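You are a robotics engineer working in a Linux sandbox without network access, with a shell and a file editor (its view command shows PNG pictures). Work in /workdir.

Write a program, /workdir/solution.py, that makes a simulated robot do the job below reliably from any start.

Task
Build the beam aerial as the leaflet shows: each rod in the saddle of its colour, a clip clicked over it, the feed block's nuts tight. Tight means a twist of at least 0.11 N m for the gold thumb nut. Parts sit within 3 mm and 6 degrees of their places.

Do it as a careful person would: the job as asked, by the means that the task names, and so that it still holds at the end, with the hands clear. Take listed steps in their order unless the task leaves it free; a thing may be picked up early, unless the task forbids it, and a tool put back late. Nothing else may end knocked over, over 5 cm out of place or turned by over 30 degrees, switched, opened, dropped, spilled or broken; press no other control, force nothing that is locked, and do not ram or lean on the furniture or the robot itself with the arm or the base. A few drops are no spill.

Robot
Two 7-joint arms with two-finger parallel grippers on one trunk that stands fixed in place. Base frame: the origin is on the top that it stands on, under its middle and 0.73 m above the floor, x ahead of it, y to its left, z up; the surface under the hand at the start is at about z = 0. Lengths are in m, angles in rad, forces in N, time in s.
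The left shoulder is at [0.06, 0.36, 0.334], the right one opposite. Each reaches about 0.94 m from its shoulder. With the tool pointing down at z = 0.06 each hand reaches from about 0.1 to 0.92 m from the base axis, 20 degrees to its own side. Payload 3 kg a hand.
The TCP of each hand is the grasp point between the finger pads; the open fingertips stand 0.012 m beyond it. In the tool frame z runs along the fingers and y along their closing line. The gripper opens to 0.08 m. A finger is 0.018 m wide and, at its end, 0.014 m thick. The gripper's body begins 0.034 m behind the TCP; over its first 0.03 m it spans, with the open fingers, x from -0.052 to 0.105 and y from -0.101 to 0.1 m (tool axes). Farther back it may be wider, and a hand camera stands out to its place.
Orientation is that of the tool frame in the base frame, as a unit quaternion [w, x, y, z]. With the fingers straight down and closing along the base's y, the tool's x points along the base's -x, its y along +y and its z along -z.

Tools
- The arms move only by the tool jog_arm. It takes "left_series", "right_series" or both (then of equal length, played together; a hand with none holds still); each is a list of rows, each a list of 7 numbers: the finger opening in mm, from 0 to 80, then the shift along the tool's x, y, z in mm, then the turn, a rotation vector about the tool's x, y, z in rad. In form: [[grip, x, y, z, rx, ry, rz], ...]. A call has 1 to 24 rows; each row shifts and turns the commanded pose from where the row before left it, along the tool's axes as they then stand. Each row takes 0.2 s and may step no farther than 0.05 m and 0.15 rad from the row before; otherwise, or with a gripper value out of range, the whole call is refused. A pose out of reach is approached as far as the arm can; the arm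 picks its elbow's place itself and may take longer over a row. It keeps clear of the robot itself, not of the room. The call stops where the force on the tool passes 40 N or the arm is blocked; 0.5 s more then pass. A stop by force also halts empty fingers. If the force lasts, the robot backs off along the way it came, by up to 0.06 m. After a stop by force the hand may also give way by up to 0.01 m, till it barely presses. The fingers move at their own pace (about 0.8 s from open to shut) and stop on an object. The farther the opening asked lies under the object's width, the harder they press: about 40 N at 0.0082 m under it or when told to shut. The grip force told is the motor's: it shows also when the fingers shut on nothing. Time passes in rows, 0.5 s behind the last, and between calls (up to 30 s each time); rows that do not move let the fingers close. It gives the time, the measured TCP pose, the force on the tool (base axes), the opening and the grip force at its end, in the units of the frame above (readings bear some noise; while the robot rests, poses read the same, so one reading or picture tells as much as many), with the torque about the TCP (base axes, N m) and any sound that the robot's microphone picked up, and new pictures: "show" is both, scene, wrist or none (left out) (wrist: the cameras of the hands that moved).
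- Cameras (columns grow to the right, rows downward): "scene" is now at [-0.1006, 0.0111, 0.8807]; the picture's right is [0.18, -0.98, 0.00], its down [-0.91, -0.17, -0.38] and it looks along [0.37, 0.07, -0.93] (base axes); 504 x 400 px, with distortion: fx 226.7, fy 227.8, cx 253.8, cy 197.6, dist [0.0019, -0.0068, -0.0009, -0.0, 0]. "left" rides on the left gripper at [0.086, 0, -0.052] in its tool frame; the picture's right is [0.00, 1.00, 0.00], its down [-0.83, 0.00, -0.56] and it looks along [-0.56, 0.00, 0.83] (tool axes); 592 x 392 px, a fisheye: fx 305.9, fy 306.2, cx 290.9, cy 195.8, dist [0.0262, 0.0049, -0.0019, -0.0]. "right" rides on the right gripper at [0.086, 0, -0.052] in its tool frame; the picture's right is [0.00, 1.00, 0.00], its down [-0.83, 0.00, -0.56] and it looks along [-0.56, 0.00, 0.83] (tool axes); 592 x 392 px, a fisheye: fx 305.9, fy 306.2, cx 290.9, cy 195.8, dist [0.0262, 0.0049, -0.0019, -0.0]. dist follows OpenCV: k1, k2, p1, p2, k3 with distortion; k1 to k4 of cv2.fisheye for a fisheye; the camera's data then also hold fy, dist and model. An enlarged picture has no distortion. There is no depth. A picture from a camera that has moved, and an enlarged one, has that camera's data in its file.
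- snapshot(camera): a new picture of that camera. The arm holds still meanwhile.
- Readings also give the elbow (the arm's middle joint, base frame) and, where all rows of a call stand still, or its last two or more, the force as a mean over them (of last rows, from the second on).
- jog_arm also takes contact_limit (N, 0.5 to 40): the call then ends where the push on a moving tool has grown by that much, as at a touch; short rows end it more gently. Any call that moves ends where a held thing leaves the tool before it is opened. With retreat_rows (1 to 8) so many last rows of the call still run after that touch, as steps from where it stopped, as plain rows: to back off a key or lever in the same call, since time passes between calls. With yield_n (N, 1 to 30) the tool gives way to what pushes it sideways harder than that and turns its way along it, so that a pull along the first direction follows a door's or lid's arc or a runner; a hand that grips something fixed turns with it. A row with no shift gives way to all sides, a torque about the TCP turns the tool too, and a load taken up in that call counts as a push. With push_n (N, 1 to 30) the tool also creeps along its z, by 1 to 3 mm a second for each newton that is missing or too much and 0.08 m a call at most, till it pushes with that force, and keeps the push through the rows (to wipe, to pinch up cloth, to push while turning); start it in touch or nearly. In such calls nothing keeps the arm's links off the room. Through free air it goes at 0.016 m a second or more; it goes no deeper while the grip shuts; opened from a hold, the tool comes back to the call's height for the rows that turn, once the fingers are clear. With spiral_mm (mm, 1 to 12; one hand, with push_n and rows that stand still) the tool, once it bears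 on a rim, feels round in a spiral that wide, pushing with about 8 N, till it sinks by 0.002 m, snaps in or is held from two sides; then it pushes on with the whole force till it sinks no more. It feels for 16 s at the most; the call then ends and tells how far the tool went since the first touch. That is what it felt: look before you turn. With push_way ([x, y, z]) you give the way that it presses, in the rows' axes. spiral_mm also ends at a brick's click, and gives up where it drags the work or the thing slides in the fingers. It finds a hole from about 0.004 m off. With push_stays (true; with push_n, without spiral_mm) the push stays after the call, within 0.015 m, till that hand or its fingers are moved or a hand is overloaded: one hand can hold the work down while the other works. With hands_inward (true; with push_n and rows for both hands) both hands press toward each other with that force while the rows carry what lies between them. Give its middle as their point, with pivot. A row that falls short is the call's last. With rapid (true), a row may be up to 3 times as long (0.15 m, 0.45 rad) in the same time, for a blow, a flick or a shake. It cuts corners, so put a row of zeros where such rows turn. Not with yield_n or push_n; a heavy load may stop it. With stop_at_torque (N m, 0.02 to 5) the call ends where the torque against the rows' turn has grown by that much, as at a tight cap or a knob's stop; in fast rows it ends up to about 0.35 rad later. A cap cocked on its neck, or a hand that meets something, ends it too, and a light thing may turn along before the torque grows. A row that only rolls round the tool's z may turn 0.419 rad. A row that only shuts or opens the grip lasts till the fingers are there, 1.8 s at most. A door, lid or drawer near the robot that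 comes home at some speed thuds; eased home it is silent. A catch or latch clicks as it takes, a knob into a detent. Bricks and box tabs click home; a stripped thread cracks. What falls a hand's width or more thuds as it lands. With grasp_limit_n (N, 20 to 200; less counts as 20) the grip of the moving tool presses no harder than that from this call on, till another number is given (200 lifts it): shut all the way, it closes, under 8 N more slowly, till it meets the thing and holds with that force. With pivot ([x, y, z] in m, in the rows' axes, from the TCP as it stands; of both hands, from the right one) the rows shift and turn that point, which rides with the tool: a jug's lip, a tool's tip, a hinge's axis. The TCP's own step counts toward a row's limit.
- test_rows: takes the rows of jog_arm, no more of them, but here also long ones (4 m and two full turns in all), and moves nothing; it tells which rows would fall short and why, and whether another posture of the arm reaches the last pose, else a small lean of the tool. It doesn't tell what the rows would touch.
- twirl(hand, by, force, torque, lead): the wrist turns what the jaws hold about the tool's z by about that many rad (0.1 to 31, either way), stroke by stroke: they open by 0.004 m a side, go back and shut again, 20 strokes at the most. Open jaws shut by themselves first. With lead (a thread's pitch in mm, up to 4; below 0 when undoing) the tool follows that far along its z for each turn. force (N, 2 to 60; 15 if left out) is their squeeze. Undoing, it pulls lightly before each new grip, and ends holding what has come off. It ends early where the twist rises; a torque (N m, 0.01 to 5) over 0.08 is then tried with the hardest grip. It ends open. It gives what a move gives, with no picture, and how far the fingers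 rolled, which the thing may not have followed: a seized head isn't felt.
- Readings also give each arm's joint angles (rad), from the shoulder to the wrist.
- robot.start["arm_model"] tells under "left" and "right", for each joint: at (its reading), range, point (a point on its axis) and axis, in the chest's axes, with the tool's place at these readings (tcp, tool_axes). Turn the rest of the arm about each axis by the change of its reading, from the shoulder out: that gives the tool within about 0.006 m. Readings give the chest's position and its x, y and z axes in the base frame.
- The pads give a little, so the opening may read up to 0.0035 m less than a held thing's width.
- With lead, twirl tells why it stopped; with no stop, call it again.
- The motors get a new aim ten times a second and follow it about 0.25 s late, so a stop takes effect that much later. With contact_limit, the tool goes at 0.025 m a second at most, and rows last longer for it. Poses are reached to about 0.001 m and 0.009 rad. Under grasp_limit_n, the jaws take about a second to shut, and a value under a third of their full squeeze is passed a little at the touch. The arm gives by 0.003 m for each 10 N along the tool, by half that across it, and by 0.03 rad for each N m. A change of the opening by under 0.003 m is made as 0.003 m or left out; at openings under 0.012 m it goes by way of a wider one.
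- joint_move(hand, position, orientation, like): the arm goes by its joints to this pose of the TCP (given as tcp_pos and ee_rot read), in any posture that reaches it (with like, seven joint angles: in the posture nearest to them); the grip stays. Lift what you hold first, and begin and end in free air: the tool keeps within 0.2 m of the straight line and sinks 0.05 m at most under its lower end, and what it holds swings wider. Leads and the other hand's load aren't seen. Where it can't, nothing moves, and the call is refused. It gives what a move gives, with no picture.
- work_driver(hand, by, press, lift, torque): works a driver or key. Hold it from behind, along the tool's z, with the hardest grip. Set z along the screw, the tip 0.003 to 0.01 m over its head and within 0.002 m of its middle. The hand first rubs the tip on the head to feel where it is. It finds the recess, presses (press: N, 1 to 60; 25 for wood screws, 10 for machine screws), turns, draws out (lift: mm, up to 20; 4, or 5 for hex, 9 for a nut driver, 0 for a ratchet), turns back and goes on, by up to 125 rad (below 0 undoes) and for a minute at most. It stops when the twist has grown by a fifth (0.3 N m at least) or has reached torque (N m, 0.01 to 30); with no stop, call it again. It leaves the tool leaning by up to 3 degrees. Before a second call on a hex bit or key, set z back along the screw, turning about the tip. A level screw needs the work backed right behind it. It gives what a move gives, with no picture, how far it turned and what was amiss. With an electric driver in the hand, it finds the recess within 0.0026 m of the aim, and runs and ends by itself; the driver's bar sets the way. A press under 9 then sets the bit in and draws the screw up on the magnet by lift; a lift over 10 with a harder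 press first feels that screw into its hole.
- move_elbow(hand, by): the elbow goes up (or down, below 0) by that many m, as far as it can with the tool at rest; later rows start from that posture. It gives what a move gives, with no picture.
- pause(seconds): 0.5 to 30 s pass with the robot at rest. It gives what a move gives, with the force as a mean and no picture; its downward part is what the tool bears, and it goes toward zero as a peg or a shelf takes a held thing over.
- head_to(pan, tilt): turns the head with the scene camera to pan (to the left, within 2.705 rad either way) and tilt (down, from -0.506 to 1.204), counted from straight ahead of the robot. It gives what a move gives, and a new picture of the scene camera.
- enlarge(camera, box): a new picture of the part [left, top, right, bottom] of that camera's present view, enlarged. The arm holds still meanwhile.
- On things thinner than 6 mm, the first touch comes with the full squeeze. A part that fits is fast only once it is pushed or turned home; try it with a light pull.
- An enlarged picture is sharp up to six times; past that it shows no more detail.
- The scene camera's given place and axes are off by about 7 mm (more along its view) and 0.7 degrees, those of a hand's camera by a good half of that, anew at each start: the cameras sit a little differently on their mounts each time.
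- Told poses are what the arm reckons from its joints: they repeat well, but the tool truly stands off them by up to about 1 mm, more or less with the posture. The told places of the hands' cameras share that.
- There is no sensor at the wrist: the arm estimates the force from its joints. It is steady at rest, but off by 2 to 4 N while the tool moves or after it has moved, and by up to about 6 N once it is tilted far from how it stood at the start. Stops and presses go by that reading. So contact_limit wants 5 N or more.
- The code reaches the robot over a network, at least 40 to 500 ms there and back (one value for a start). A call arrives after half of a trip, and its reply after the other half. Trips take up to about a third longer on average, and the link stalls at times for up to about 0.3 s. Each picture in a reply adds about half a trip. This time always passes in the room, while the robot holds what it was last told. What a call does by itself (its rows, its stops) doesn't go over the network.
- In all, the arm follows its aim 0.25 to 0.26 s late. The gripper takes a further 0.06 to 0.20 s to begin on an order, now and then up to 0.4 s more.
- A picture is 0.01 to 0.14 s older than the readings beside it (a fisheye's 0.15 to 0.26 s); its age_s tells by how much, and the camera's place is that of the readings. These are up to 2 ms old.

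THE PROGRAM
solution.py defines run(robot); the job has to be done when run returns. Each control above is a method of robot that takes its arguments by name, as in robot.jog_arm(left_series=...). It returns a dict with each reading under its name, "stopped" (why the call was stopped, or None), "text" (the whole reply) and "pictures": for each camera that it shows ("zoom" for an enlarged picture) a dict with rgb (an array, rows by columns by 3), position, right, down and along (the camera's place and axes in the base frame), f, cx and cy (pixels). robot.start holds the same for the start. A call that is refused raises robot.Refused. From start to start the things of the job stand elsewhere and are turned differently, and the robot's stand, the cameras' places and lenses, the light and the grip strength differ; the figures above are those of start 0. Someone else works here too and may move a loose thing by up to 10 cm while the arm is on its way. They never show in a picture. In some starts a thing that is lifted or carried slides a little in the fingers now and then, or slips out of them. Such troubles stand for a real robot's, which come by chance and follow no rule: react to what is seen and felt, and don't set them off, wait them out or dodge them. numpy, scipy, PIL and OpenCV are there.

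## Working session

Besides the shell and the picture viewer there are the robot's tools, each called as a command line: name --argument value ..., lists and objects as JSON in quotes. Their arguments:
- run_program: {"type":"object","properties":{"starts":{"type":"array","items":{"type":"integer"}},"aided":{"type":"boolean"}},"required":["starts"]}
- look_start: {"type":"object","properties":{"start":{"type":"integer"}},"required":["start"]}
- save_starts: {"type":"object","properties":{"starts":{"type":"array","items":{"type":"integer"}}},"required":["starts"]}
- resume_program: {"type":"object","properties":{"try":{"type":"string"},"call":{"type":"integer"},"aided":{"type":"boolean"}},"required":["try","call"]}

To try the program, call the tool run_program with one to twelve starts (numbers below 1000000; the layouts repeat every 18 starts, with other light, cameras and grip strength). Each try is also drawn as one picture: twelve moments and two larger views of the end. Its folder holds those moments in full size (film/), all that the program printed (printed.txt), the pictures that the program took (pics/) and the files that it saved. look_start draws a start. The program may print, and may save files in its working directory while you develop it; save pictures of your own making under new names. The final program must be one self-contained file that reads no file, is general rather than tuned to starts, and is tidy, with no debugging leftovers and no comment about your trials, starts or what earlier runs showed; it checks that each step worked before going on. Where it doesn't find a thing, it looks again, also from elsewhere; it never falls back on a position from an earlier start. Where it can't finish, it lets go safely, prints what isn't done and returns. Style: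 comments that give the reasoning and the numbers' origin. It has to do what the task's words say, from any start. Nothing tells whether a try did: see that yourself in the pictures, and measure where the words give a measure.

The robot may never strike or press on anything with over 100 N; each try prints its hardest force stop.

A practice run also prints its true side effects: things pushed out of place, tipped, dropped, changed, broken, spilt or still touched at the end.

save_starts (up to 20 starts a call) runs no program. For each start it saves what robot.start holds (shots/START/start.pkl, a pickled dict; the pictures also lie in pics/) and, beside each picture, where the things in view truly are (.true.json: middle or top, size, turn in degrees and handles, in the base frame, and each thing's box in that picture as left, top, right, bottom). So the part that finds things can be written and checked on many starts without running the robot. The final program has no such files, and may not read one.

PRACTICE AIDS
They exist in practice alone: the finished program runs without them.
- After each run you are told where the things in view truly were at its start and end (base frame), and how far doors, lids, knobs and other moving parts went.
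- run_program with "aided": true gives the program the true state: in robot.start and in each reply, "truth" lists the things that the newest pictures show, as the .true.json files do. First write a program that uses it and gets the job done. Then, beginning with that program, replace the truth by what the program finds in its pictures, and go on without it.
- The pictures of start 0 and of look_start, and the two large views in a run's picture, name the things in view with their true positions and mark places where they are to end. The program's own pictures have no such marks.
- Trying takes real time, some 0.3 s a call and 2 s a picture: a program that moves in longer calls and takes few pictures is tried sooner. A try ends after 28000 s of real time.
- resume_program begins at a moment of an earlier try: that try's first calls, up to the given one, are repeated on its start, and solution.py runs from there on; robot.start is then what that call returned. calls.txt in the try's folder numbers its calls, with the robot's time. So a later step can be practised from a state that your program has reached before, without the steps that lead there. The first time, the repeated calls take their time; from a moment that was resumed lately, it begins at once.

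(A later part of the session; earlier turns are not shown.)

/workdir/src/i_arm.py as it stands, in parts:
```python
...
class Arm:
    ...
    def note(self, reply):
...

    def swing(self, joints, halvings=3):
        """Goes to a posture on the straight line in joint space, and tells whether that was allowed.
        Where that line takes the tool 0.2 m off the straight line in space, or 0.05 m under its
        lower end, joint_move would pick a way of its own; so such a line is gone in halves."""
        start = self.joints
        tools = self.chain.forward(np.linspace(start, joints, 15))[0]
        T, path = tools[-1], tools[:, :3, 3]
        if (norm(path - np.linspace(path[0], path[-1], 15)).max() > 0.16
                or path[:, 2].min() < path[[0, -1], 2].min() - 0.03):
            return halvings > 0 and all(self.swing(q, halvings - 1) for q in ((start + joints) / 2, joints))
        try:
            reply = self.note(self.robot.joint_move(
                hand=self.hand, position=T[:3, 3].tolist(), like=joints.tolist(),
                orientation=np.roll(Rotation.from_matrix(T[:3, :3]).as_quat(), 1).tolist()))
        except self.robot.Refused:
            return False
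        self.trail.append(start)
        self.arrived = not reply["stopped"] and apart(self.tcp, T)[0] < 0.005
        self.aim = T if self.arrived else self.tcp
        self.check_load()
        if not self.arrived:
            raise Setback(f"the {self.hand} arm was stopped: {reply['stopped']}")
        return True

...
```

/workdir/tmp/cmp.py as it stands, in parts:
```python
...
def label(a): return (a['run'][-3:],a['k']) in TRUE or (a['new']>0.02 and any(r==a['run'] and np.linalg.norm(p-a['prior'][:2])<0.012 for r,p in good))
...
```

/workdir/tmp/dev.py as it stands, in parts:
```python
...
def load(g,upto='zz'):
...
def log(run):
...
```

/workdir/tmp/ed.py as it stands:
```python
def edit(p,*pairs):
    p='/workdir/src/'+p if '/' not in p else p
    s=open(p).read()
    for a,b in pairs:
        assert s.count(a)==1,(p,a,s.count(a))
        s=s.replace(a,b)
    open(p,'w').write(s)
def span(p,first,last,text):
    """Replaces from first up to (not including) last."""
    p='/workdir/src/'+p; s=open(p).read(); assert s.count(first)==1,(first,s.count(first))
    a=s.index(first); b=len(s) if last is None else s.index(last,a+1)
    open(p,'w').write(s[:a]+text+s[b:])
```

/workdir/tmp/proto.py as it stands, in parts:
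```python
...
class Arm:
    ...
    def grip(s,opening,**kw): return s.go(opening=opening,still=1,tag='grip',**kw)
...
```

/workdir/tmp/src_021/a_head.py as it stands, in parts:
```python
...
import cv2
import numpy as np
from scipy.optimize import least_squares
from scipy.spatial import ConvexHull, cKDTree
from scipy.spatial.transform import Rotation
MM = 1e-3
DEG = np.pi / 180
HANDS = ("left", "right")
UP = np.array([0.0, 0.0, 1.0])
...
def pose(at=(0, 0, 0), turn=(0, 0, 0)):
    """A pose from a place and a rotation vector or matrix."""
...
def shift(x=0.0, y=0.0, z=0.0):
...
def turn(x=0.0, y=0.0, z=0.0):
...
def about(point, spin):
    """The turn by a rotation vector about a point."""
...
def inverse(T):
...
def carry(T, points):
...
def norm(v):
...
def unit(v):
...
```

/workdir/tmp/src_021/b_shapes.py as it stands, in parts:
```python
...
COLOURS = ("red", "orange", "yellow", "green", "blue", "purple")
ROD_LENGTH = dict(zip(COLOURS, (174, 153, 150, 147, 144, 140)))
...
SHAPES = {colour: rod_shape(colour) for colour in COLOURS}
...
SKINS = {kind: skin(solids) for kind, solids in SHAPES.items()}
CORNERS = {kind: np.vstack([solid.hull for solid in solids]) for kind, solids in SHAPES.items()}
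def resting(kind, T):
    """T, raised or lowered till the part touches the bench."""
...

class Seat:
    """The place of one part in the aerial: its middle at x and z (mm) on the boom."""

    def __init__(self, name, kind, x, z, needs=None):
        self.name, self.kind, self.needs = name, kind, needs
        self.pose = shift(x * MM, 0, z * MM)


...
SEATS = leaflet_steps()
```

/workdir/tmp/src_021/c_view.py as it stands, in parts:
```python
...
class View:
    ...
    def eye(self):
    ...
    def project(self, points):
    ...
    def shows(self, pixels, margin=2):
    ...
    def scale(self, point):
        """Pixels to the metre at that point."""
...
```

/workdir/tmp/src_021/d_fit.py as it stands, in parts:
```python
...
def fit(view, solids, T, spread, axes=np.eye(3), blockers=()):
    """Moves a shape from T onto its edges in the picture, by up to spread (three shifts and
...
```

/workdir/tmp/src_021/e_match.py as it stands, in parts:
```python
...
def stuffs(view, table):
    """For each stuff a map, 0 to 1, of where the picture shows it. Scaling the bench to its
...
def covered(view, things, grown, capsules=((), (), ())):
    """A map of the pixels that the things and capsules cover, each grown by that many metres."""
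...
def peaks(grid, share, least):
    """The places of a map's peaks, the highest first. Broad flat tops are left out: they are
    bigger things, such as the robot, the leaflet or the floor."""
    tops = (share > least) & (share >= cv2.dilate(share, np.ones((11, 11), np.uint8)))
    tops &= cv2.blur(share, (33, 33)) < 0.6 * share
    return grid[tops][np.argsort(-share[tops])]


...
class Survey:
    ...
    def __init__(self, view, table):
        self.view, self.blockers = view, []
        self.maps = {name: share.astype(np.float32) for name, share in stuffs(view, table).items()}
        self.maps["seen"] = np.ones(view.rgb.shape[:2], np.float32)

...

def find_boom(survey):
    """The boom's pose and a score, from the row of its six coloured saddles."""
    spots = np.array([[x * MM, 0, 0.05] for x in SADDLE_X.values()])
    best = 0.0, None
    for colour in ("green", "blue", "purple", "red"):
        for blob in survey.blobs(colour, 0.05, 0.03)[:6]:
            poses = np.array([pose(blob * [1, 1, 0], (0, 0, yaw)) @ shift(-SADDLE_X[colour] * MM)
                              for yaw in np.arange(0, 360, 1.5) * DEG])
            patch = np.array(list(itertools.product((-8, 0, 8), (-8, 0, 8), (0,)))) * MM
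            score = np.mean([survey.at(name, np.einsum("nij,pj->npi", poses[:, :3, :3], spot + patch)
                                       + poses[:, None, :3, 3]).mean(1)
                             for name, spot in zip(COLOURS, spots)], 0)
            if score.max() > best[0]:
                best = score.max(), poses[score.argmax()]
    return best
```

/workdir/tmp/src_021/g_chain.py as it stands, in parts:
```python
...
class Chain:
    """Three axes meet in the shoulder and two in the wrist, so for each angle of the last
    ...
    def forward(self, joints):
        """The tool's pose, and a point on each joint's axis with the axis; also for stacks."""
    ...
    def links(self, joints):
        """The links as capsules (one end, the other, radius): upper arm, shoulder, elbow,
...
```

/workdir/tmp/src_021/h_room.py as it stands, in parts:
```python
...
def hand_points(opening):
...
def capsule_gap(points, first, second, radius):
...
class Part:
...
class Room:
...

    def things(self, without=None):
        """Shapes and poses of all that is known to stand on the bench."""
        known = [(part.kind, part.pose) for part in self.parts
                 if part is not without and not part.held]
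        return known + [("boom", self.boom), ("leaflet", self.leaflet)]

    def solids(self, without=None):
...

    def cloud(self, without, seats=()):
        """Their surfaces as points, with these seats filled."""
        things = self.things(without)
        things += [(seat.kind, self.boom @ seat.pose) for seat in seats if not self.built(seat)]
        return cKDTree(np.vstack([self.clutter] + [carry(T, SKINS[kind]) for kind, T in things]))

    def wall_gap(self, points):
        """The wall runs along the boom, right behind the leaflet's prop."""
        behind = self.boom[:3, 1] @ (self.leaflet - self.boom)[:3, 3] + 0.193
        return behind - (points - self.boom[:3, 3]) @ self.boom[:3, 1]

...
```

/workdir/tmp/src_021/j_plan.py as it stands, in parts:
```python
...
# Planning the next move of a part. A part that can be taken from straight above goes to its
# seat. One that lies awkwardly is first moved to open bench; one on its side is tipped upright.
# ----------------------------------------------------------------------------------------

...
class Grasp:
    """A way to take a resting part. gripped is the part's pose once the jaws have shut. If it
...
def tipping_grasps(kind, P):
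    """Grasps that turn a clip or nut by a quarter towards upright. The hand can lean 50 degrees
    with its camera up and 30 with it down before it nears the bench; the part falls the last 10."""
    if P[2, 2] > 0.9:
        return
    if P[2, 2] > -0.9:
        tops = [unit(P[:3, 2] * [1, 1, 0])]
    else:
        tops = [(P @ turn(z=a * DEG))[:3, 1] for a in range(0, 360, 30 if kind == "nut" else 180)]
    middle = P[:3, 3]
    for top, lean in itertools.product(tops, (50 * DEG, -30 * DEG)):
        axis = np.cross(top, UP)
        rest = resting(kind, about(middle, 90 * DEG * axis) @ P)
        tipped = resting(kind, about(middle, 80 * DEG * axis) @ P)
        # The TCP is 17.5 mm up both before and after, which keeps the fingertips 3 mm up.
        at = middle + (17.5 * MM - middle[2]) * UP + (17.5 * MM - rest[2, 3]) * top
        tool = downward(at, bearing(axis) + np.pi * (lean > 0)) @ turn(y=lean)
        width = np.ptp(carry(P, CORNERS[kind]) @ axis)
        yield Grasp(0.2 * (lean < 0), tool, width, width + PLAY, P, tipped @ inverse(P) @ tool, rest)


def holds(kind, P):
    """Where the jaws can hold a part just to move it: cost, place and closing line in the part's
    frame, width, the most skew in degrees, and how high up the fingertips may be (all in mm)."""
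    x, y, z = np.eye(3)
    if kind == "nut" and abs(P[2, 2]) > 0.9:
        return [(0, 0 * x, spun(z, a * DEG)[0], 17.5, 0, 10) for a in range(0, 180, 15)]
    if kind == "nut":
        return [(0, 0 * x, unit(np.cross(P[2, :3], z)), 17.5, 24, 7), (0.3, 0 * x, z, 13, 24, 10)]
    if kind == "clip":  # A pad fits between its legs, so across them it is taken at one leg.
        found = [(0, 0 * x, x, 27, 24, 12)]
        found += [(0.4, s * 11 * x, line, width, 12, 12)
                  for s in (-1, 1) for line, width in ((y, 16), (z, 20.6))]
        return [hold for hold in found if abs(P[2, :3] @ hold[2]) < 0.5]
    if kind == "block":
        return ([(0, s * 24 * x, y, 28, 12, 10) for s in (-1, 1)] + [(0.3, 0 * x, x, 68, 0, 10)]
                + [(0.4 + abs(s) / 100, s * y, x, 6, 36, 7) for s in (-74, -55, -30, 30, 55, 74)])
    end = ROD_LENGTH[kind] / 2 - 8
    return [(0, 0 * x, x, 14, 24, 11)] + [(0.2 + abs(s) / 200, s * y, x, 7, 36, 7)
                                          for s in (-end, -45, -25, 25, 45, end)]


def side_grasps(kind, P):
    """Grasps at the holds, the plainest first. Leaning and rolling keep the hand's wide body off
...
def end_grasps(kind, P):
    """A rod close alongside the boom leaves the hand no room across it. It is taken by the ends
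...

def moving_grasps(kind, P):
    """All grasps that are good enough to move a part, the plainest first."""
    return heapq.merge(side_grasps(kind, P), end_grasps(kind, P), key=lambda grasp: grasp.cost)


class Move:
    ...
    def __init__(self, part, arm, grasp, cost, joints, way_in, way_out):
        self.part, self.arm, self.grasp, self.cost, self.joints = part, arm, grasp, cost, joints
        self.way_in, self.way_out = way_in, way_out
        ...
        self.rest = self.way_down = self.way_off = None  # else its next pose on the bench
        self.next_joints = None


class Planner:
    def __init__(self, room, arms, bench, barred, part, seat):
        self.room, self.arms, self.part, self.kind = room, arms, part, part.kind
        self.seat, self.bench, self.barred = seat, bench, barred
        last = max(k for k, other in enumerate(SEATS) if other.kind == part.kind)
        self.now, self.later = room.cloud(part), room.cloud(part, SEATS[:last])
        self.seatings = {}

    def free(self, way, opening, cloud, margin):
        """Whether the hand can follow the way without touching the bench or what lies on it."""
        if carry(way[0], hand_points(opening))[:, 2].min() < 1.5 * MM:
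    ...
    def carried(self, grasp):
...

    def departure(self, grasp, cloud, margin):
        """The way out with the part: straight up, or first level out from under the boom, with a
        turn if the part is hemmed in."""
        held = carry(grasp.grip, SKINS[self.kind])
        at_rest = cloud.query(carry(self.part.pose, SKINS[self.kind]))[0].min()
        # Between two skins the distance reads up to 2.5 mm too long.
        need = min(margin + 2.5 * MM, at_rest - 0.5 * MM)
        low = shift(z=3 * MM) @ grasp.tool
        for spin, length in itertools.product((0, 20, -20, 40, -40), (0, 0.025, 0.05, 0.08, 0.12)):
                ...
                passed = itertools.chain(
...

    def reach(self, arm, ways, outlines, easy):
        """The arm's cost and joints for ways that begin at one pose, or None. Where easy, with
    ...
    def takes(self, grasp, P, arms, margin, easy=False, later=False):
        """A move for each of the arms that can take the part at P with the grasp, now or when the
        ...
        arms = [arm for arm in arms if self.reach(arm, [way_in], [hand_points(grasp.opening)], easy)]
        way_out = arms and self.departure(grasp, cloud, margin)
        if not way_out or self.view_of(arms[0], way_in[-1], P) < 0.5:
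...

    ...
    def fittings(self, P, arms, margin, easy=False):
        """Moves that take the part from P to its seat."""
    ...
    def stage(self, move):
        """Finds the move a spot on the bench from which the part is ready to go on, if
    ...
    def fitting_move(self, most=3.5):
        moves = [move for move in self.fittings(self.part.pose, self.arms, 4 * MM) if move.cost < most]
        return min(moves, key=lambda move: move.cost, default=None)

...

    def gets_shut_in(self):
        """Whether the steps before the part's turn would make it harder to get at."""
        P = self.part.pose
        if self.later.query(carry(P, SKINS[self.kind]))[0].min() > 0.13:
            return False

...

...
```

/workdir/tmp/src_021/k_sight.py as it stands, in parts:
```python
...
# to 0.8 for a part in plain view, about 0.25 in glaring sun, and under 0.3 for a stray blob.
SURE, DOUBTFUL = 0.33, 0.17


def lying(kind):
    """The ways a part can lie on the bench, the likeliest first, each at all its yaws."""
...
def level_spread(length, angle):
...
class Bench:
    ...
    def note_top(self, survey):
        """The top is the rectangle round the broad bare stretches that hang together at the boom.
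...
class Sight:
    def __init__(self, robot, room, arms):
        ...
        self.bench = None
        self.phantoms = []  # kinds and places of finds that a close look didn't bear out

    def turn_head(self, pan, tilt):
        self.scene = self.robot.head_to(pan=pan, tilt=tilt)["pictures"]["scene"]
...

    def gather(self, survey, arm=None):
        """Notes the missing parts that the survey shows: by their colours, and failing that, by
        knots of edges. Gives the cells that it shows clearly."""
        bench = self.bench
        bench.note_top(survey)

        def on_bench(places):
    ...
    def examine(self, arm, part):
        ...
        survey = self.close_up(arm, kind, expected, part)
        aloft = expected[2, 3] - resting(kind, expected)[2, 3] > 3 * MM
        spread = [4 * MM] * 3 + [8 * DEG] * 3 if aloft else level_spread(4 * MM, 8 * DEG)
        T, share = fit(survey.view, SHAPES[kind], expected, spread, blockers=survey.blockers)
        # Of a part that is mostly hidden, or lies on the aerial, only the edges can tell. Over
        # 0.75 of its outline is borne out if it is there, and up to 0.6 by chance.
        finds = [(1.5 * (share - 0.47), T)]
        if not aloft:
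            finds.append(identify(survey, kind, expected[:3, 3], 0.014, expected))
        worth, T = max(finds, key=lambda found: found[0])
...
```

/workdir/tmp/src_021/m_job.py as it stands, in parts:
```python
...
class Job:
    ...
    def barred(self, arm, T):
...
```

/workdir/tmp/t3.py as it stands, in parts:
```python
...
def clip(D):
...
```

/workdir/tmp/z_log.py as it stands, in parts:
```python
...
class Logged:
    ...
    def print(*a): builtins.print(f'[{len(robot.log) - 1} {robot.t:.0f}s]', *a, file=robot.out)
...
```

```bash
cd /workdir/tmp; export OMP_NUM_THREADS=1 OPENBLAS_NUM_THREADS=1; cat > t42.py <<'E'
from dev import *
g={}; load(g,'h'); globals().update(g)
rows=[r for r in pickle.load(open('t40.pkl','rb')) if r[0]>='019' and r[6]<0.18]
st=log('021_start452')[0][2]; chest=pose(st['chest position'],np.array(st['chest axes']).T)
ch={h:Chain(st['arm_model'][h],chest) for h in HANDS}
H=hand_points(0.04); out=[]
for r in rows:
    path=np.linspace(r[9],r[10],16); c=ch[r[2]]
    tools=c.forward(path)[0]; P=H@tools[:,:3,:3].transpose(0,2,1)+tools[:,None,:3,3]
    f,s,rad=c.links(path)
    gaps=np.array([[capsule_gap(P[i],f[i,k:k+1],s[i,k:k+1],0).min() for k in (0,1,2,3)] for i in range(16)])
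    out.append((r[3],*gaps.min(0),path[:,5].min(),path[:,3].max(),tools[:,2,2].max(),r[5],r[4],gaps[[0,-1],3].min()))
out=np.array(out,float); ref=out[:,0]>0
for k,n in enumerate(['upper','shoulder','elbow','fore','j6','j4','tilt','dq'],1):
    print(n,'refused',np.percentile(out[ref,k],[0,25,50,75,100]).round(3),'ok',np.percentile(out[~ref,k],[0,1,3,10,50,100]).round(3))
o=np.argsort(out[:,4])
for i in o[:45]: print(rows[i][0][-3:],rows[i][1],out[i].round(3))
print([ (rows[i][0][-3:],rows[i][1],out[i,4].round(3)) for i in np.nonzero(ref)[0]])
E
python3 t42.py
```

```text
upper refused [0.125 0.131 0.225 0.268 0.423] ok [0.125 0.198 0.23  0.272 0.369 0.535]
shoulder refused [0.091 0.118 0.18  0.256 0.429] ok [0.091 0.175 0.206 0.254 0.361 0.689]
elbow refused [0.288 0.361 0.397 0.421 0.441] ok [0.278 0.287 0.288 0.349 0.422 0.458]
fore refused [0.057 0.057 0.057 0.062 0.071] ok [0.041 0.052 0.056 0.057 0.057 0.072]
j6 refused [-0.517 -0.506 -0.161  0.275  1.309] ok [-0.517 -0.114 -0.005  0.234  0.553  2.105]
j4 refused [2.01  2.723 2.794 2.851 2.941] ok [1.089 1.338 1.513 1.854 2.477 2.991]
tilt refused [-0.998 -0.903 -0.84  -0.647 -0.394] ok [-1.    -1.    -1.    -1.    -0.966 -0.266]
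dq refused [0.036 1.079 1.384 2.133 3.425] ok [0.011 0.145 0.276 0.463 1.058 5.288]
361 336 [ 0.     0.361  0.461  0.278  0.041  2.105  1.367 -0.994  1.398  2.8    0.045]
rt3 390 [ 0.     0.393  0.459  0.298  0.044  1.782  1.559 -0.754  0.487  2.2    0.044]
rt3 391 [ 0.     0.393  0.427  0.298  0.044  0.529  2.265 -0.574  1.534  3.8    0.044]
361 335 [ 0.     0.361  0.461  0.278  0.045  1.096  1.367 -0.987  1.49   9.8    0.045]
375 210 [ 0.     0.369  0.452  0.287  0.047  2.018  1.428 -0.918  1.014  2.4    0.047]
429 192 [ 0.     0.369  0.448  0.288  0.048  1.995  1.456 -0.921  1.018  3.1    0.048]
489 261 [ 0.     0.384  0.473  0.294  0.048  1.038  1.33  -0.99   1.311  3.9    0.05 ]
489 14 [ 0.     0.369  0.51   0.288  0.048  1.854  1.34  -0.948  1.804  3.3    0.054]
371 14 [ 0.     0.369  0.51   0.288  0.049  1.836  1.358 -0.956  1.81   3.5    0.054]
489 262 [ 0.     0.369  0.473  0.287  0.05   2.105  1.33  -0.995  1.101  2.7    0.05 ]
440 14 [ 0.     0.37   0.495  0.288  0.05   1.794  1.466 -0.947  1.797  3.4    0.055]
rt8 14 [ 0.     0.369  0.492  0.288  0.05   1.791  1.485 -0.94   1.796  3.4    0.055]
464 14 [ 0.     0.369  0.474  0.288  0.05   1.761  1.576 -0.921  1.793  3.4    0.055]
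452 14 [ 0.     0.369  0.474  0.287  0.05   1.758  1.58  -0.93   1.778  3.4    0.056]
374 14 [ 0.     0.369  0.468  0.288  0.05   1.756  1.599 -0.921  1.773  3.2    0.056]
362 14 [ 0.     0.369  0.471  0.287  0.05   1.747  1.6   -0.928  1.792  3.6    0.056]
376 14 [ 0.     0.369  0.466  0.288  0.051  1.737  1.621 -0.931  1.789  3.4    0.056]
360 25 [ 0.     0.369  0.452  0.288  0.051  1.728  1.682 -0.902  1.784  3.2    0.056]
416 14 [ 0.     0.369  0.464  0.287  0.051  1.728  1.644 -0.928  1.787  3.1    0.056]
361 726 [ 0.     0.369  0.465  0.288  0.051  1.719  1.639 -0.938  1.772  3.2    0.056]
477 24 [ 0.     0.369  0.439  0.287  0.051  1.712  1.728 -0.896  1.782  3.2    0.056]
361 25 [ 0.     0.369  0.435  0.287  0.051  1.702  1.723 -0.912  1.787  3.2    0.056]
rt3 33 [ 0.     0.37   0.493  0.288  0.051  1.772  1.414 -0.986  1.55  31.8    0.056]
477 14 [ 0.     0.369  0.429  0.287  0.051  1.705  1.761 -0.884  1.78   3.2    0.056]
379 26 [ 0.     0.369  0.432  0.288  0.051  1.698  1.735 -0.912  1.78   3.1    0.057]
372 14 [ 0.     0.37   0.433  0.288  0.051  1.698  1.733 -0.908  1.787  3.1    0.056]
rt4 217 [ 0.     0.369  0.462  0.288  0.051  1.674  1.662 -0.904  1.869  3.7    0.056]
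390 14 [ 0.     0.369  0.427  0.288  0.051  1.691  1.756 -0.905  1.781  3.3    0.057]
372 24 [ 0.     0.368  0.409  0.287  0.051  1.681  1.815 -0.884  1.775  3.1    0.057]
390 24 [ 0.     0.369  0.414  0.288  0.052  1.681  1.799 -0.894  1.784  3.1    0.057]
379 15 [ 0.     0.37   0.408  0.289  0.052  1.676  1.817 -0.882  1.782  3.2    0.057]
rt6 15 [ 0.     0.369  0.407  0.288  0.053  1.468  2.114 -0.908  2.468  4.1    0.062]
rt4 216 [ 0.     0.37   0.476  0.288  0.053  1.766  1.56  -0.985  1.273  2.8    0.055]
rt6 26 [ 0.     0.369  0.364  0.288  0.053  1.428  2.231 -0.887  2.463  4.9    0.061]
489 34 [ 0.     0.369  0.492  0.288  0.053  1.766  1.419 -0.987  1.15  26.2    0.054]
377 35 [ 0.     0.37   0.48   0.288  0.053  1.728  1.511 -0.985  1.267 40.4    0.055]
489 13 [ 0.     0.413  0.517  0.327  0.054  1.15   1.34  -0.948  1.643  5.7    0.054]
489 35 [ 0.     0.425  0.492  0.342  0.054  1.026  1.419 -0.987  1.324  3.1    0.054]
rt5 14 [ 0.     0.369  0.493  0.288  0.054  1.641  1.573 -0.982  1.48   3.     0.057]
377 24 [ 0.     0.369  0.455  0.288  0.054  1.599  1.686 -0.949  1.599  3.3    0.057]
rt6 572 [ 0.     0.397  0.416  0.321  0.054  0.791  1.765 -0.995  1.307  4.4    0.055]
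390 538 [ 0.     0.397  0.417  0.321  0.054  0.777  1.772 -0.995  1.309  3.9    0.055]
361 337 [ 0.     0.368  0.435  0.287  0.054  1.304  2.059 -0.877  2.572  4.9    0.064]
371 13 [ 0.     0.415  0.515  0.33   0.054  1.129  1.358 -0.956  1.636  6.     0.054]
361 294 [ 0.     0.369  0.435  0.288  0.054  1.302  2.059 -0.878  2.551 11.6    0.063]
[('rt5', 424, np.float64(0.057)), ('rt6', 345, np.float64(0.057)), ('rt8', 167, np.float64(0.057)), ('rt8', 168, np.float64(0.057)), ('rt8', 521, np.float64(0.057)), ('rt9', 201, np.float64(0.063)), ('rt9', 317, np.float64(0.057)), ('rt9', 319, np.float64(0.057)), ('rt9', 320, np.float64(0.057)), ('361', 346, np.float64(0.057)), ('361', 684, np.float64(0.057)), ('362', 179, np.float64(0.057)), ('367', 457, np.float64(0.057)), ('372', 244, np.float64(0.057)), ('372', 245, np.float64(0.062)), ('372', 246, np.float64(0.057)), ('372', 247, np.float64(0.062)), ('372', 248, np.float64(0.06)), ('372', 249, np.float64(0.062)), ('372', 251, np.float64(0.062)), ('372', 253, np.float64(0.062)), ('372', 476, np.float64(0.057)), ('377', 187, np.float64(0.06)), ('379', 285, np.float64(0.057)), ('390', 194, np.float64(0.057)), ('390', 195, np.float64(0.062)), ('390', 196, np.float64(0.058)), ('390', 197, np.float64(0.062)), ('390', 198, np.float64(0.062)), ('390', 200, np.float64(0.063)), ('390', 202, np.float64(0.071)), ('390', 204, np.float64(0.071)), ('390', 205, np.float64(0.071)), ('391', 78, np.float64(0.057)), ('391', 80, np.float64(0.057)), ('391', 82, np.float64(0.057)), ('391', 84, np.float64(0.057)), ('391', 85, np.float64(0.057)), ('391', 89, np.float64(0.057)), ('391', 91, np.float64(0.057)), ('391', 93, np.float64(0.057)), ('391', 95, np.float64(0.057)), ('391', 96, np.float64(0.057)), ('403', 419, np.float64(0.057)), ('403', 512,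 np.float64(0.057)), ('429', 486, np.float64(0.057)), ('440', 172, np.float64(0.057)), ('440', 173, np.float64(0.057)), ('452', 269, np.float64(0.057)), ('477', 217, np.float64(0.063)), ('501', 350, np.float64(0.057))]
```

```bash
cd /workdir/tmp; export OMP_NUM_THREADS=1 OPENBLAS_NUM_THREADS=1; python3 - <<'E'
from ed import *
span('i_arm.py','    def swing(self, joints, halvings=3):','        self.trail.append(start)','''    def swing(self, joints, again=True):
        """Goes to a posture on the straight line in joint space, and tells whether that was allowed.
        Where that line takes the tool 0.2 m off the straight line in space, or 0.05 m under its
        lower end, joint_move would pick a way of its own; so such a line is gone in halves."""
        start = self.joints
        tools = self.chain.forward(np.linspace(start, joints, 15))[0]
        T, path, halves = tools[-1], tools[:, :3, 3], ((start + joints) / 2, joints)
        if (norm(path - np.linspace(path[0], path[-1], 15)).max() > 0.16
                or path[:, 2].min() < path[[0, -1], 2].min() - 0.03):
            return all(self.swing(half, again) for half in halves)
        try:
            reply = self.note(self.robot.joint_move(
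                hand=self.hand, position=T[:3, 3].tolist(), like=joints.tolist(),
                orientation=np.roll(Rotation.from_matrix(T[:3, :3]).as_quat(), 1).tolist()))
        except self.robot.Refused:
            return again and all(self.swing(half, False) for half in halves)
''')
E
cat plan_test.py | head -70; cat states.py | head -40; ls st | head -5
```

```text
import sys; sys.path.insert(0,'/workdir/tmp')
from dev import *
load(globals())
LAY=pickle.load(open('/workdir/tmp/layouts.pkl','rb'))
if not any(k=='yellow' for k,T in LAY[11]['parts']): LAY[11]['parts'].append(('yellow',pose((0.156,-0.564,0.007),(0,0,1.0))))
if sum(k=='nut' for k,T in LAY[12]['parts'])<2: LAY[12]['parts'].append(('nut',pose((0.147,0,0.007))))
class Fake:
    class Refused(Exception): pass
    def __init__(s,n): s.start=pickle.load(open(f'/workdir/shots/{n}/start.pkl','rb'))
class FakeBench:
    def __init__(s,room): s.room=room
    def ok(s,P,r):
        room=s.room; loc=carry(inverse(room.boom),P); yc=(inverse(room.boom)@room.leaflet)[0,3]
        return (room.wall_gap(P)>r)&(room.wall_gap(P)<0.83-r)&(np.abs(loc[:,0]-yc)<0.55)&(capsule_gap(P,*room.trunk)>r)&(LEAFLET_ROOM.gap(carry(inverse(room.leaflet),P))>r)&(P[:,0]>0)
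    def spots(s):
        g=np.array([(x,y,0) for x in np.arange(0,0.8,0.03) for y in np.arange(-0.75,0.75,0.03)]); return g[s.ok(g,0.06)]
    def bears(s,P): return s.ok(P,0.03).all()
class FakeJob(Job):
    def __init__(s,n,parts=None):
        super().__init__(Fake(n)); L=LAY[n]; room=s.room
        room.boom=L['boom']; room.leaflet=L['leaflet']@shift(y=-0.095); room.parts=[Part(k,resting(k,T)) for k,T in parts or L['parts']]
        for a in s.arms: a.choose_park()
        for a in s.arms: a.joints=a.park; a.tcp=a.chain.forward(a.park)[0]
        s.sight.bench=FakeBench(room); s.out=[]; s.stats=dict(moves=0,vias=0,fail=0,travel=0)
        s.sight.search=lambda *a: None
    def forget(s,near=None): raise RuntimeError('stuck')
    def trav(s,a,q):
        for arm,goal in((a.other,a.other.park),(a,q)):
            if np.abs(arm.joints-goal).max()>0.01:
                r=next(filter(None,(arm.route(goal,k) for k in range(3))),None)
                if not r: s.out.append('NOROUTE'); r=[goal]; s.stats['fail']+=1
                s.stats['vias']+=len(r)-1
                for v in r: s.stats['travel']+=1.1+1.5*np.abs(v-arm.joints).max(); arm.joints=v
                arm.tcp=arm.chain.forward(arm.joints)[0]
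    def carry_out(s,m,replan,seat):
        a,part=m.arm,m.part; a.opening=m.grasp.opening; s.trav(a,m.joints)
        q=a.traced(a.joints,m.way_in[-1],m.way_in[::-1][1:]+m.way_out,0.0)
        if q is None: s.out.append('TRACE'); s.stats['fail']+=1
        else: a.joints=q
        a.load,a.grip,a.width=part,m.grasp.grip,m.grasp.width; s.trav(a,m.next_joints); a.load=None
        t=m.grasp.tool; lean=np.arcsin(t[2,0])/DEG; roll=np.arcsin(t[2,1])/DEG; slide=norm((m.way_out[1]-m.way_out[0])[:3,3])/MM; skew=apart(part.pose,m.grasp.gripped)[1]/DEG
        tip=m.seated is None and m.rest[2,2]>part.pose[2,2]+.5
        s.out.append(f"{part.kind[:3]}{a.hand[0].upper()}{'+' if m.seated is not None else '^' if tip else '>'}{m.cost:.1f}"+(f'/l{lean:.0f}' if abs(lean)>1 and not tip else '')+(f'/r{roll:.0f}' if abs(roll)>1 else '')+(f'/k{skew:.0f}' if skew>1 else '')+(f'/s{slide:.0f}' if slide>1 else ''))
        if m.seated is not None: part.seat=seat; part.pose=s.room.boom@m.seated
        else: part.pose=m.rest; part.tries=2
        s.stats['moves']+=1
def play(n,parts=None):
    job=FakeJob(n,parts); t=time.time()
    try: job.build()
    except (Setback,RuntimeError) as e:
        seat=next(x for x in SEATS if not job.room.built(x)); job.out.append(f'FAIL {seat.name} {[p.pose[:2,3].round(3) for p in job.room.loose(seat.kind)]}')
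    job.stats['cpu']=time.time()-t
    print(n,{k:round(v) for k,v in job.stats.items()},' '.join(o for o in job.out if not ('+' in o or '^' in o) or '/' in o or (o[4] in '+^' and float(o[5:])>1.8)),flush=True); return job
if __name__=='__main__':
    for n in map(int,sys.argv[1:]): play(n)
"""Replays a run's preparation to get calibrations, and saves its mosaics and hand views."""
import sys; sys.path.insert(0,'/workdir/tmp')
from dev import *
load(globals())
def build(run):
    R=Replay(run); job=Job(R); L=R.log; S=job.sight
    heads=[k for k,(n,a,r) in enumerate(L) if n=='head_to']
    S.scene=R.reply(heads[0])['pictures']['scene']; S.table=table_colour(S.scene['rgb']); S.find_fixtures()
    seen={h:[] for h in HANDS}; arms=dict(zip(HANDS,job.arms)); views=[]
    def note(k):
        r=L[k][2]
        if not isinstance(r,str) and 'left_tcp_pos' in r:
            for a in job.arms: a.note(r)
    for k in range(heads[1]):
        note(k)
        if L[k][0]=='enlarge' and L[k][1]['camera'] in HANDS:
            a=arms[L[k][1]['camera']]; v=View(R.reply(k)['pictures']['zoom']); a.table=table_colour(v.rgb)
            T,sh=place_boom(v,a.table,job.room.boom,a.solids())
            if sh>0.4: seen[a.hand].append((v,T,a.solids()))
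    for a in job.arms: a.fix,a.boom=calibrate(*zip(*seen[a.hand]))
    mean=(job.arms[0].boom+job.arms[1].boom)/2; job.room.boom=pose(mean[:3,3]*[1,1,0],bearing(mean[:3,0])*UP)
    R.k=heads[1]-1; S.turn_head(0,1.2); 
    # tiles
    k=heads[1]+1; tiles=[]
    while k<len(L) and L[k][0]=='enlarge' and L[k][1]['camera']=='scene': tiles.append(k); k+=1
    class Tiles:
        def enlarge(s,camera,box):
            k=min(tiles,key=lambda k:np.abs(np.array(L[k][1]['box'])-box).sum()); return R.reply(k)
    S.robot=Tiles(); view=S.mosaic()
    T,sh=place_boom(view,S.table,job.room.boom,[]); S.fix=calibrate([view],[T],[[]],job.room.boom)[0]; S.find_fixtures()
    return dict(run=run,boom=job.room.boom,leaflet=job.room.leaflet,fix={'scene':S.fix,**{a.hand:a.fix for a in job.arms}},table={'scene':S.table,**{a.hand:a.table for a in job.arms}},
        booms={a.hand:a.boom for a in job.arms},mosaic=view.picture,scene=S.scene,joints={a.hand:a.joints for a in job.arms},k=tiles[-1])
if __name__=='__main__':
    os.makedirs('tmp/st',exist_ok=True)
    for run in sys.argv[1:]:
        try: s=build(run)
        except Exception as e: print(run,'failed',repr(e)); continue
        pickle.dump(s,open(f'tmp/st/{run}.pkl','wb')); print(run,s['boom'][:3,3],s['mosaic']['rgb'].shape)
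017_start0.pkl
017_start1.pkl
017_start2.pkl
017_start7.pkl
019_start3.pkl
```

```bash
cd /workdir/tmp; export OMP_NUM_THREADS=1 OPENBLAS_NUM_THREADS=1; python3 - <<'E'
from ed import *
edit('a_head.py',("import numpy as np\n","import numpy as np\nfrom scipy import ndimage\n"))
edit('b_shapes.py',('''class Seat:
''','''def aloft(T):
    """Whether a part lies on the aerial. On the bench, none has its middle over 14 mm up."""
    return T[2, 3] > 0.016


def lengthwise(middle, axis):
    """The pose of a rod or the block that lies along the axis and isn't rolled about it."""
    y = unit(axis)
    x = unit(np.cross(y, UP))
    return pose(middle, np.column_stack([x, y, np.cross(x, y)]))


class Seat:
'''))
edit('e_match.py',('''        self.maps = {name: share.astype(np.float32) for name, share in stuffs(view, table).items()}
''','''        self.whole = {name: share.astype(np.float32) for name, share in stuffs(view, table).items()}
        self.maps = {name: share.copy() for name, share in self.whole.items()}
'''),
('''    tops = (share > least) & (share >= cv2.dilate(share, np.ones((11, 11), np.uint8)))
    tops &= cv2.blur(share, (33, 33)) < 0.6 * share
    return grid[tops][np.argsort(-share[tops])]
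''','''    found = (share > least) & (share >= cv2.dilate(share, np.ones((11, 11), np.uint8)))
    found &= cv2.blur(share, (33, 33)) < 0.6 * share
    return grid[found][np.argsort(-share[found])]
'''),
('''def find_boom(survey):''','''def coloured_spots(surveys, colour, things, grid):
    """The middles of the lumps in a spatial grid that show a colour from two or more sides, other
    than on the known things. Where a view shows the bench, there is nothing in the air."""
    alike = [([solid for solid in solids if solid.stuff == colour], T) for solids, T in things]
    points = grid.reshape(-1, grid.shape[2], 3)
    votes, sights, empty = 0, 0, False
    for survey in surveys:
        view = survey.view
        blur = 2 * MM * view.f[0] / view.eye[2]  # The cameras agree to about 2 mm.
        maps = np.dstack([cv2.GaussianBlur(survey.whole[colour] * (1 - covered(view, alike, 2 * MM)), (0, 0), blur),
                          survey.whole["table"]])
        own, table = cv2.split(cv2.remap(maps, view.project(points).astype(np.float32), None, cv2.INTER_LINEAR))
        votes += own > 0.2
        sights += (own > 0.2)[..., None] * unit(points - view.eye)
        empty |= (own < 0.05) & (table > 0.5)
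    # Lines of sight that are 14 degrees apart fix a place well enough.
    filled = (norm(sights) < np.cos(7 * DEG) * votes) & ~empty
    labels, count = ndimage.label(filled.reshape(grid.shape[:3]), np.ones((3, 3, 3)))
    weights = 3.0 ** votes.reshape(labels.shape)
    return [np.average(grid[labels == k], 0, weights[labels == k]) for k in range(1, min(count, 40) + 1)]


def find_boom(survey):'''))

edit('k_sight.py',
('''SURE, DOUBTFUL = 0.33, 0.17
''','''SURE, DOUBTFUL = 0.33, 0.17
# The space round the aerial, in the boom's frame, in which a dropped rod can come to lean on it.
AIR = np.moveaxis(np.mgrid[-0.37:0.35:0.004, -0.15:0.15:0.004, 0:0.14:0.004], 0, -1)
'''),
('''        self.phantoms = []  # kinds and places of finds that a close look didn't bear out
''','''        self.phantoms = []  # kinds and places of finds that a close look didn't bear out
        self.surveys = []  # those taken since a part was last moved
'''),
('''    def gather(self, survey, arm=None):
        """Notes the missing parts that the survey shows: by their colours, and failing that, by
        knots of edges. Gives the cells that it shows clearly."""
        bench = self.bench
        bench.note_top(survey)
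''','''    def find_aloft(self, kind):
        """Notes a rod or the block that has fallen onto the aerial. One view can't tell its height
        and tilt, so it takes several to place its coloured ends. Its edges then tell its roll."""
        surveys, things = self.surveys[-5:], self.room.solids()
        ends = [solid for solid in SHAPES[kind] if solid.stuff in COLOURS and solid.middle[1] > 0.02][0]
        spots = coloured_spots(surveys, ends.stuff, things, carry(self.room.boom, AIR))
        best = 0.0, None
        for a, b in itertools.combinations(spots, 2):
            T = lengthwise((a + b) / 2, b - a)
            if not aloft(T) or abs(norm(b - a) / 2 - ends.middle[1]) > 0.4 * ends.reach:
                continue
            views = sorted((survey.view for survey in surveys if survey.view.shows(survey.view.project(T[:3, 3]), 10)),
                           key=lambda view: view.scale(T[:3, 3]))[-3:]
            for roll in range(-90, 90, 20) if kind == "block" else (-30, 0, 30):
                fitted, shares = T @ turn(y=roll * DEG), []
                for view, size in itertools.product(views, (1,)):
                    fitted, share = fit(view, SHAPES[kind], fitted, [2 * MM] * 3 + [1.5 * DEG, 15 * DEG, 1.5 * DEG], T[:3, :3], things)
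                    shares.append(share)
                print("  aloft?", kind, a, b, roll, np.round(shares, 2))
                best = max(best, (np.mean(shares), fitted), key=lambda found: found[0])
        print("aloft", kind, len(surveys), len(spots), round(best[0], 2), best[1] is not None and (best[1][:3, 3], best[1][:3, 1], best[1][:3, 2]))
        if best[0] > 0.5:
            self.room.parts.append(Part(kind, best[1]))

    def gather(self, survey, arm=None):
        """Notes the missing parts that the survey shows: by their colours, and failing that, by
        knots of edges. Gives the cells that it shows clearly."""
        bench = self.bench
        bench.note_top(survey)
        self.surveys.append(survey)
        for kind in filter(self.missing, ("block", *COLOURS) if len(self.surveys) > 1 else ()):
            self.find_aloft(kind)
'''),
('''        aloft = expected[2, 3] - resting(kind, expected)[2, 3] > 3 * MM
        spread = [4 * MM] * 3 + [8 * DEG] * 3 if aloft else level_spread(4 * MM, 8 * DEG)
        T, share = fit(survey.view, SHAPES[kind], expected, spread, blockers=survey.blockers)
''','''        spread = level_spread(2.5 * MM, 2 * DEG) if aloft(expected) else level_spread(4 * MM, 8 * DEG)
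        T, share = fit(survey.view, SHAPES[kind], expected, spread, blockers=survey.blockers)
'''),
("        if not aloft:\n","        if not aloft(expected):\n"))

edit('j_plan.py',
('''# seat. One that lies awkwardly is first moved to open bench; one on its side is tipped upright.
''','''# seat. One that lies awkwardly is first moved to open bench; one on its side is tipped upright;
# one that lies under the aerial, out of the fingers' reach, is raked out with a rod.
'''),
('''    if P[2, 2] > 0.9:
        return
    if P[2, 2] > -0.9:''','''    if P[2, 2] > 0.9 or kind not in ("clip", "nut"):
        return
    if P[2, 2] > -0.9:'''),
('''(0.2 + abs(s) / 200, s * y, x, 7, 36, 7)''','''(0.2 + abs(s) / 200, s * y, x, 6, 36, 7)'''),
('''def moving_grasps(kind, P):
    """All grasps that are good enough to move a part, the plainest first."""
    return heapq.merge(side_grasps(kind, P), end_grasps(kind, P), key=lambda grasp: grasp.cost)
''','''def shaft_grasps(kind, P):
    """Grasps square to the shaft of a rod, or of the block's rods, however it leans. Off the bench
    its height is less sure, so the jaws take it 4 mm deeper and open wider."""
    level = resting(kind, lengthwise(P[:3, 3], P[:3, 1] * [1, 1, 0]))
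    up = lengthwise(P[:3, 3], P[:3, 1]) @ shift(z=-4 * MM * aloft(P)) @ inverse(level)
    for grasp in side_grasps(kind, level):
        if grasp.width < 0.01 and abs(grasp.grip[1, 0]) > 0.9999:
            yield Grasp(grasp.cost, up @ grasp.tool, grasp.width, grasp.opening + 6 * MM * aloft(P), P, grasp.tool, level)


def moving_grasps(kind, P):
    """All grasps that are good enough to move a part, the plainest first."""
    if aloft(P):
        return shaft_grasps(kind, P)
    return heapq.merge(side_grasps(kind, P), end_grasps(kind, P), key=lambda grasp: grasp.cost)
'''),
('''        self.next_joints = None

''','''        self.next_joints = None
        self.sweep = None  # what a rod that serves as a rake does on its way


class Sweep:
    """The tool's poses on an arc that pushes the target to the end; the ways down to the arc and up
    from it; the arm's joints before them."""

    def __init__(self, target, arc, end):
        self.target, self.arc, self.end = target, arc, end
        self.way_in = self.way_out = self.joints = None

'''),
('''        held = carry(grasp.grip, SKINS[self.kind])
        at_rest = cloud.query(carry(self.part.pose, SKINS[self.kind]))[0].min()
        # Between two skins the distance reads up to 2.5 mm too long.
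        need = min(margin + 2.5 * MM, at_rest - 0.5 * MM)
''','''        held = carry(grasp.grip, SKINS[self.kind])
        at_rest = cloud.query(carry(P, SKINS[self.kind]))[0].min()
        # Between two skins the distance reads up to 2.5 mm too long. What lies on top is free.
        need = 0 if aloft(P) else min(margin + 2.5 * MM, at_rest - 0.5 * MM)
'''),
("    def departure(self, grasp, cloud, margin):","    def departure(self, grasp, P, cloud, margin):"),
('''"""The way out with the part: straight up,''','''"""The way out with the part at P: straight up,'''),
("self.departure(grasp, cloud, margin)","self.departure(grasp, self.part.pose if not later else P, cloud, margin)"),
("self.fittings(self.part.pose, self.arms, 4 * MM)","self.fittings(self.part.pose, self.arms, 3 * MM)"),
('''    def gets_shut_in(self):
        """Whether the steps before the part's turn would make it harder to get at."""
        P = self.part.pose
''','''    def sweeps(self, grasp, target):
        """Arcs on which the rod's free end pushes the target away from the boom, the best first.
        The rod is level, with its hub 3.5 mm over the bench, and square to its way, so that the
        target doesn't slide along it. At 0.12 m from the boom, that is clear of the longest rod."""
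        cloud, at = self.room.cloud(self.part, others=[target]), target.pose[:3, 3]
        held, found = carry(grasp.grip, SKINS[self.kind][::2]), []
        room_at_first = min(0.015, cloud.query(at)[0] - MM)
        for yaw, way, radius in itertools.product(range(0, 360, 15), (-1, 1), (0.12, 0.2, 0.6)):
            frame = pose(at * [1, 1, 0], yaw * DEG * UP)  # Its y points to the hand.
            behind = (way * carry(inverse(frame) @ target.pose, CORNERS[target.kind])[:, 0]).min() - 0.011
            rod = frame @ shift(way * behind, (ROD_LENGTH[self.kind] / 2 - 28) * MM, 10.5 * MM)
            start = rod @ turn(z=np.pi * (inverse(grasp.grip)[1, 3] < 0)) @ inverse(grasp.grip)
            arc, end = [], at
            for length in np.arange(0, 0.24, 0.01):
                spin = about(carry(frame, (0, radius, 0)), way * length / radius * UP)
                if (self.room.off_boom(end) > 0.13 or cloud.query(carry(spin, at))[0] < room_at_first
                        or cloud.query(carry(spin @ start, held), distance_upper_bound=0.02)[0].min() < 6 * MM
                        or not self.free([spin @ start], grasp.width, cloud, 5 * MM)):
                    break
                arc, end = arc + [spin @ start], carry(spin, at)
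            gain = self.room.off_boom(end) - self.room.off_boom(at)
            if gain > 0.04:
                found.append((0.002 * len(arc) - gain, Sweep(target, arc, end)))
        return [sweep for _, sweep in sorted(found, key=lambda pair: pair[0])]

    def raking_move(self, target):
        """A move of the rod, held by one end, that sweeps the target out on its way."""
        def way_up(grasp, tool, cloud):
            there = Grasp(0, tool, grasp.width, grasp.opening, tool @ grasp.grip)
            return self.departure(there, there.gripped, cloud, 4 * MM)

        P, after = self.part.pose, self.room.cloud(self.part, others=[target])
        for grasp in shaft_grasps(self.kind, P):
            if abs(inverse(grasp.grip)[1, 3]) < 0.05:
                continue
            moves = self.takes(grasp, P, self.arms, 4 * MM)
            for sweep in self.sweeps(grasp, target)[:24] if moves else ():
                sweep.way_in, sweep.way_out = way_up(grasp, sweep.arc[0], self.now), way_up(grasp, sweep.arc[-1], after)
                if not (sweep.way_in and sweep.way_out):
                    continue
                way = sweep.way_in[::-1] + sweep.arc[::3] + sweep.way_out
                for move in moves:
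                    found = self.reach(move.arm, [way[:1], way], [self.carried(grasp)] * 2, False)
                    if found and not self.barred(move.arm, sweep.arc[0]) and self.stage(move):
                        move.sweep, sweep.joints = sweep, found[1]
                        return move
        return None

    def gets_shut_in(self):
        """Whether the steps before the part's turn would make it harder to get at, or it would
        hinder them."""
        P = self.part.pose
        if aloft(P):
            return True
'''))
edit('h_room.py',
('''    def things(self, without=None):
        """Shapes and poses of all that is known to stand on the bench."""
        known = [(part.kind, part.pose) for part in self.parts
                 if part is not without and not part.held]
''','''    def things(self, *without):
        """Shapes and poses of all that is known to stand on the bench."""
        known = [(part.kind, part.pose) for part in self.parts
                 if part not in without and not part.held]
'''),
('''    def cloud(self, without, seats=()):
        """Their surfaces as points, with these seats filled."""
        things = self.things(without)
''','''    def cloud(self, *without, seats=()):
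        """Their surfaces as points, with these seats filled."""
        things = self.things(*without)
'''),
('''    def wall_gap(self, points):''','''    def off_boom(self, point):
        """The distance from the boom's axis, as seen from above."""
        x, y, _ = carry(inverse(self.boom), point)
        return np.hypot(x - np.clip(x, -0.256, 0.232), y)

    def wall_gap(self, points):'''))
s=open('/workdir/src/j_plan.py').read().replace("room.cloud(self.part, others=[target])","room.cloud(self.part, target)").replace("room.cloud(part, SEATS[:last])","room.cloud(part, seats=SEATS[:last])")
open('/workdir/src/j_plan.py','w').write(s)
E
grep -n "departure" ../src/*.py
```

```text
../src/j_plan.py:183:    def departure(self, grasp, P, cloud, margin):
../src/j_plan.py:226:        way_out = arms and self.departure(grasp, self.part.pose if not later else P, cloud, margin)
../src/j_plan.py:373:            return self.departure(there, there.gripped, cloud, 4 * MM)
```

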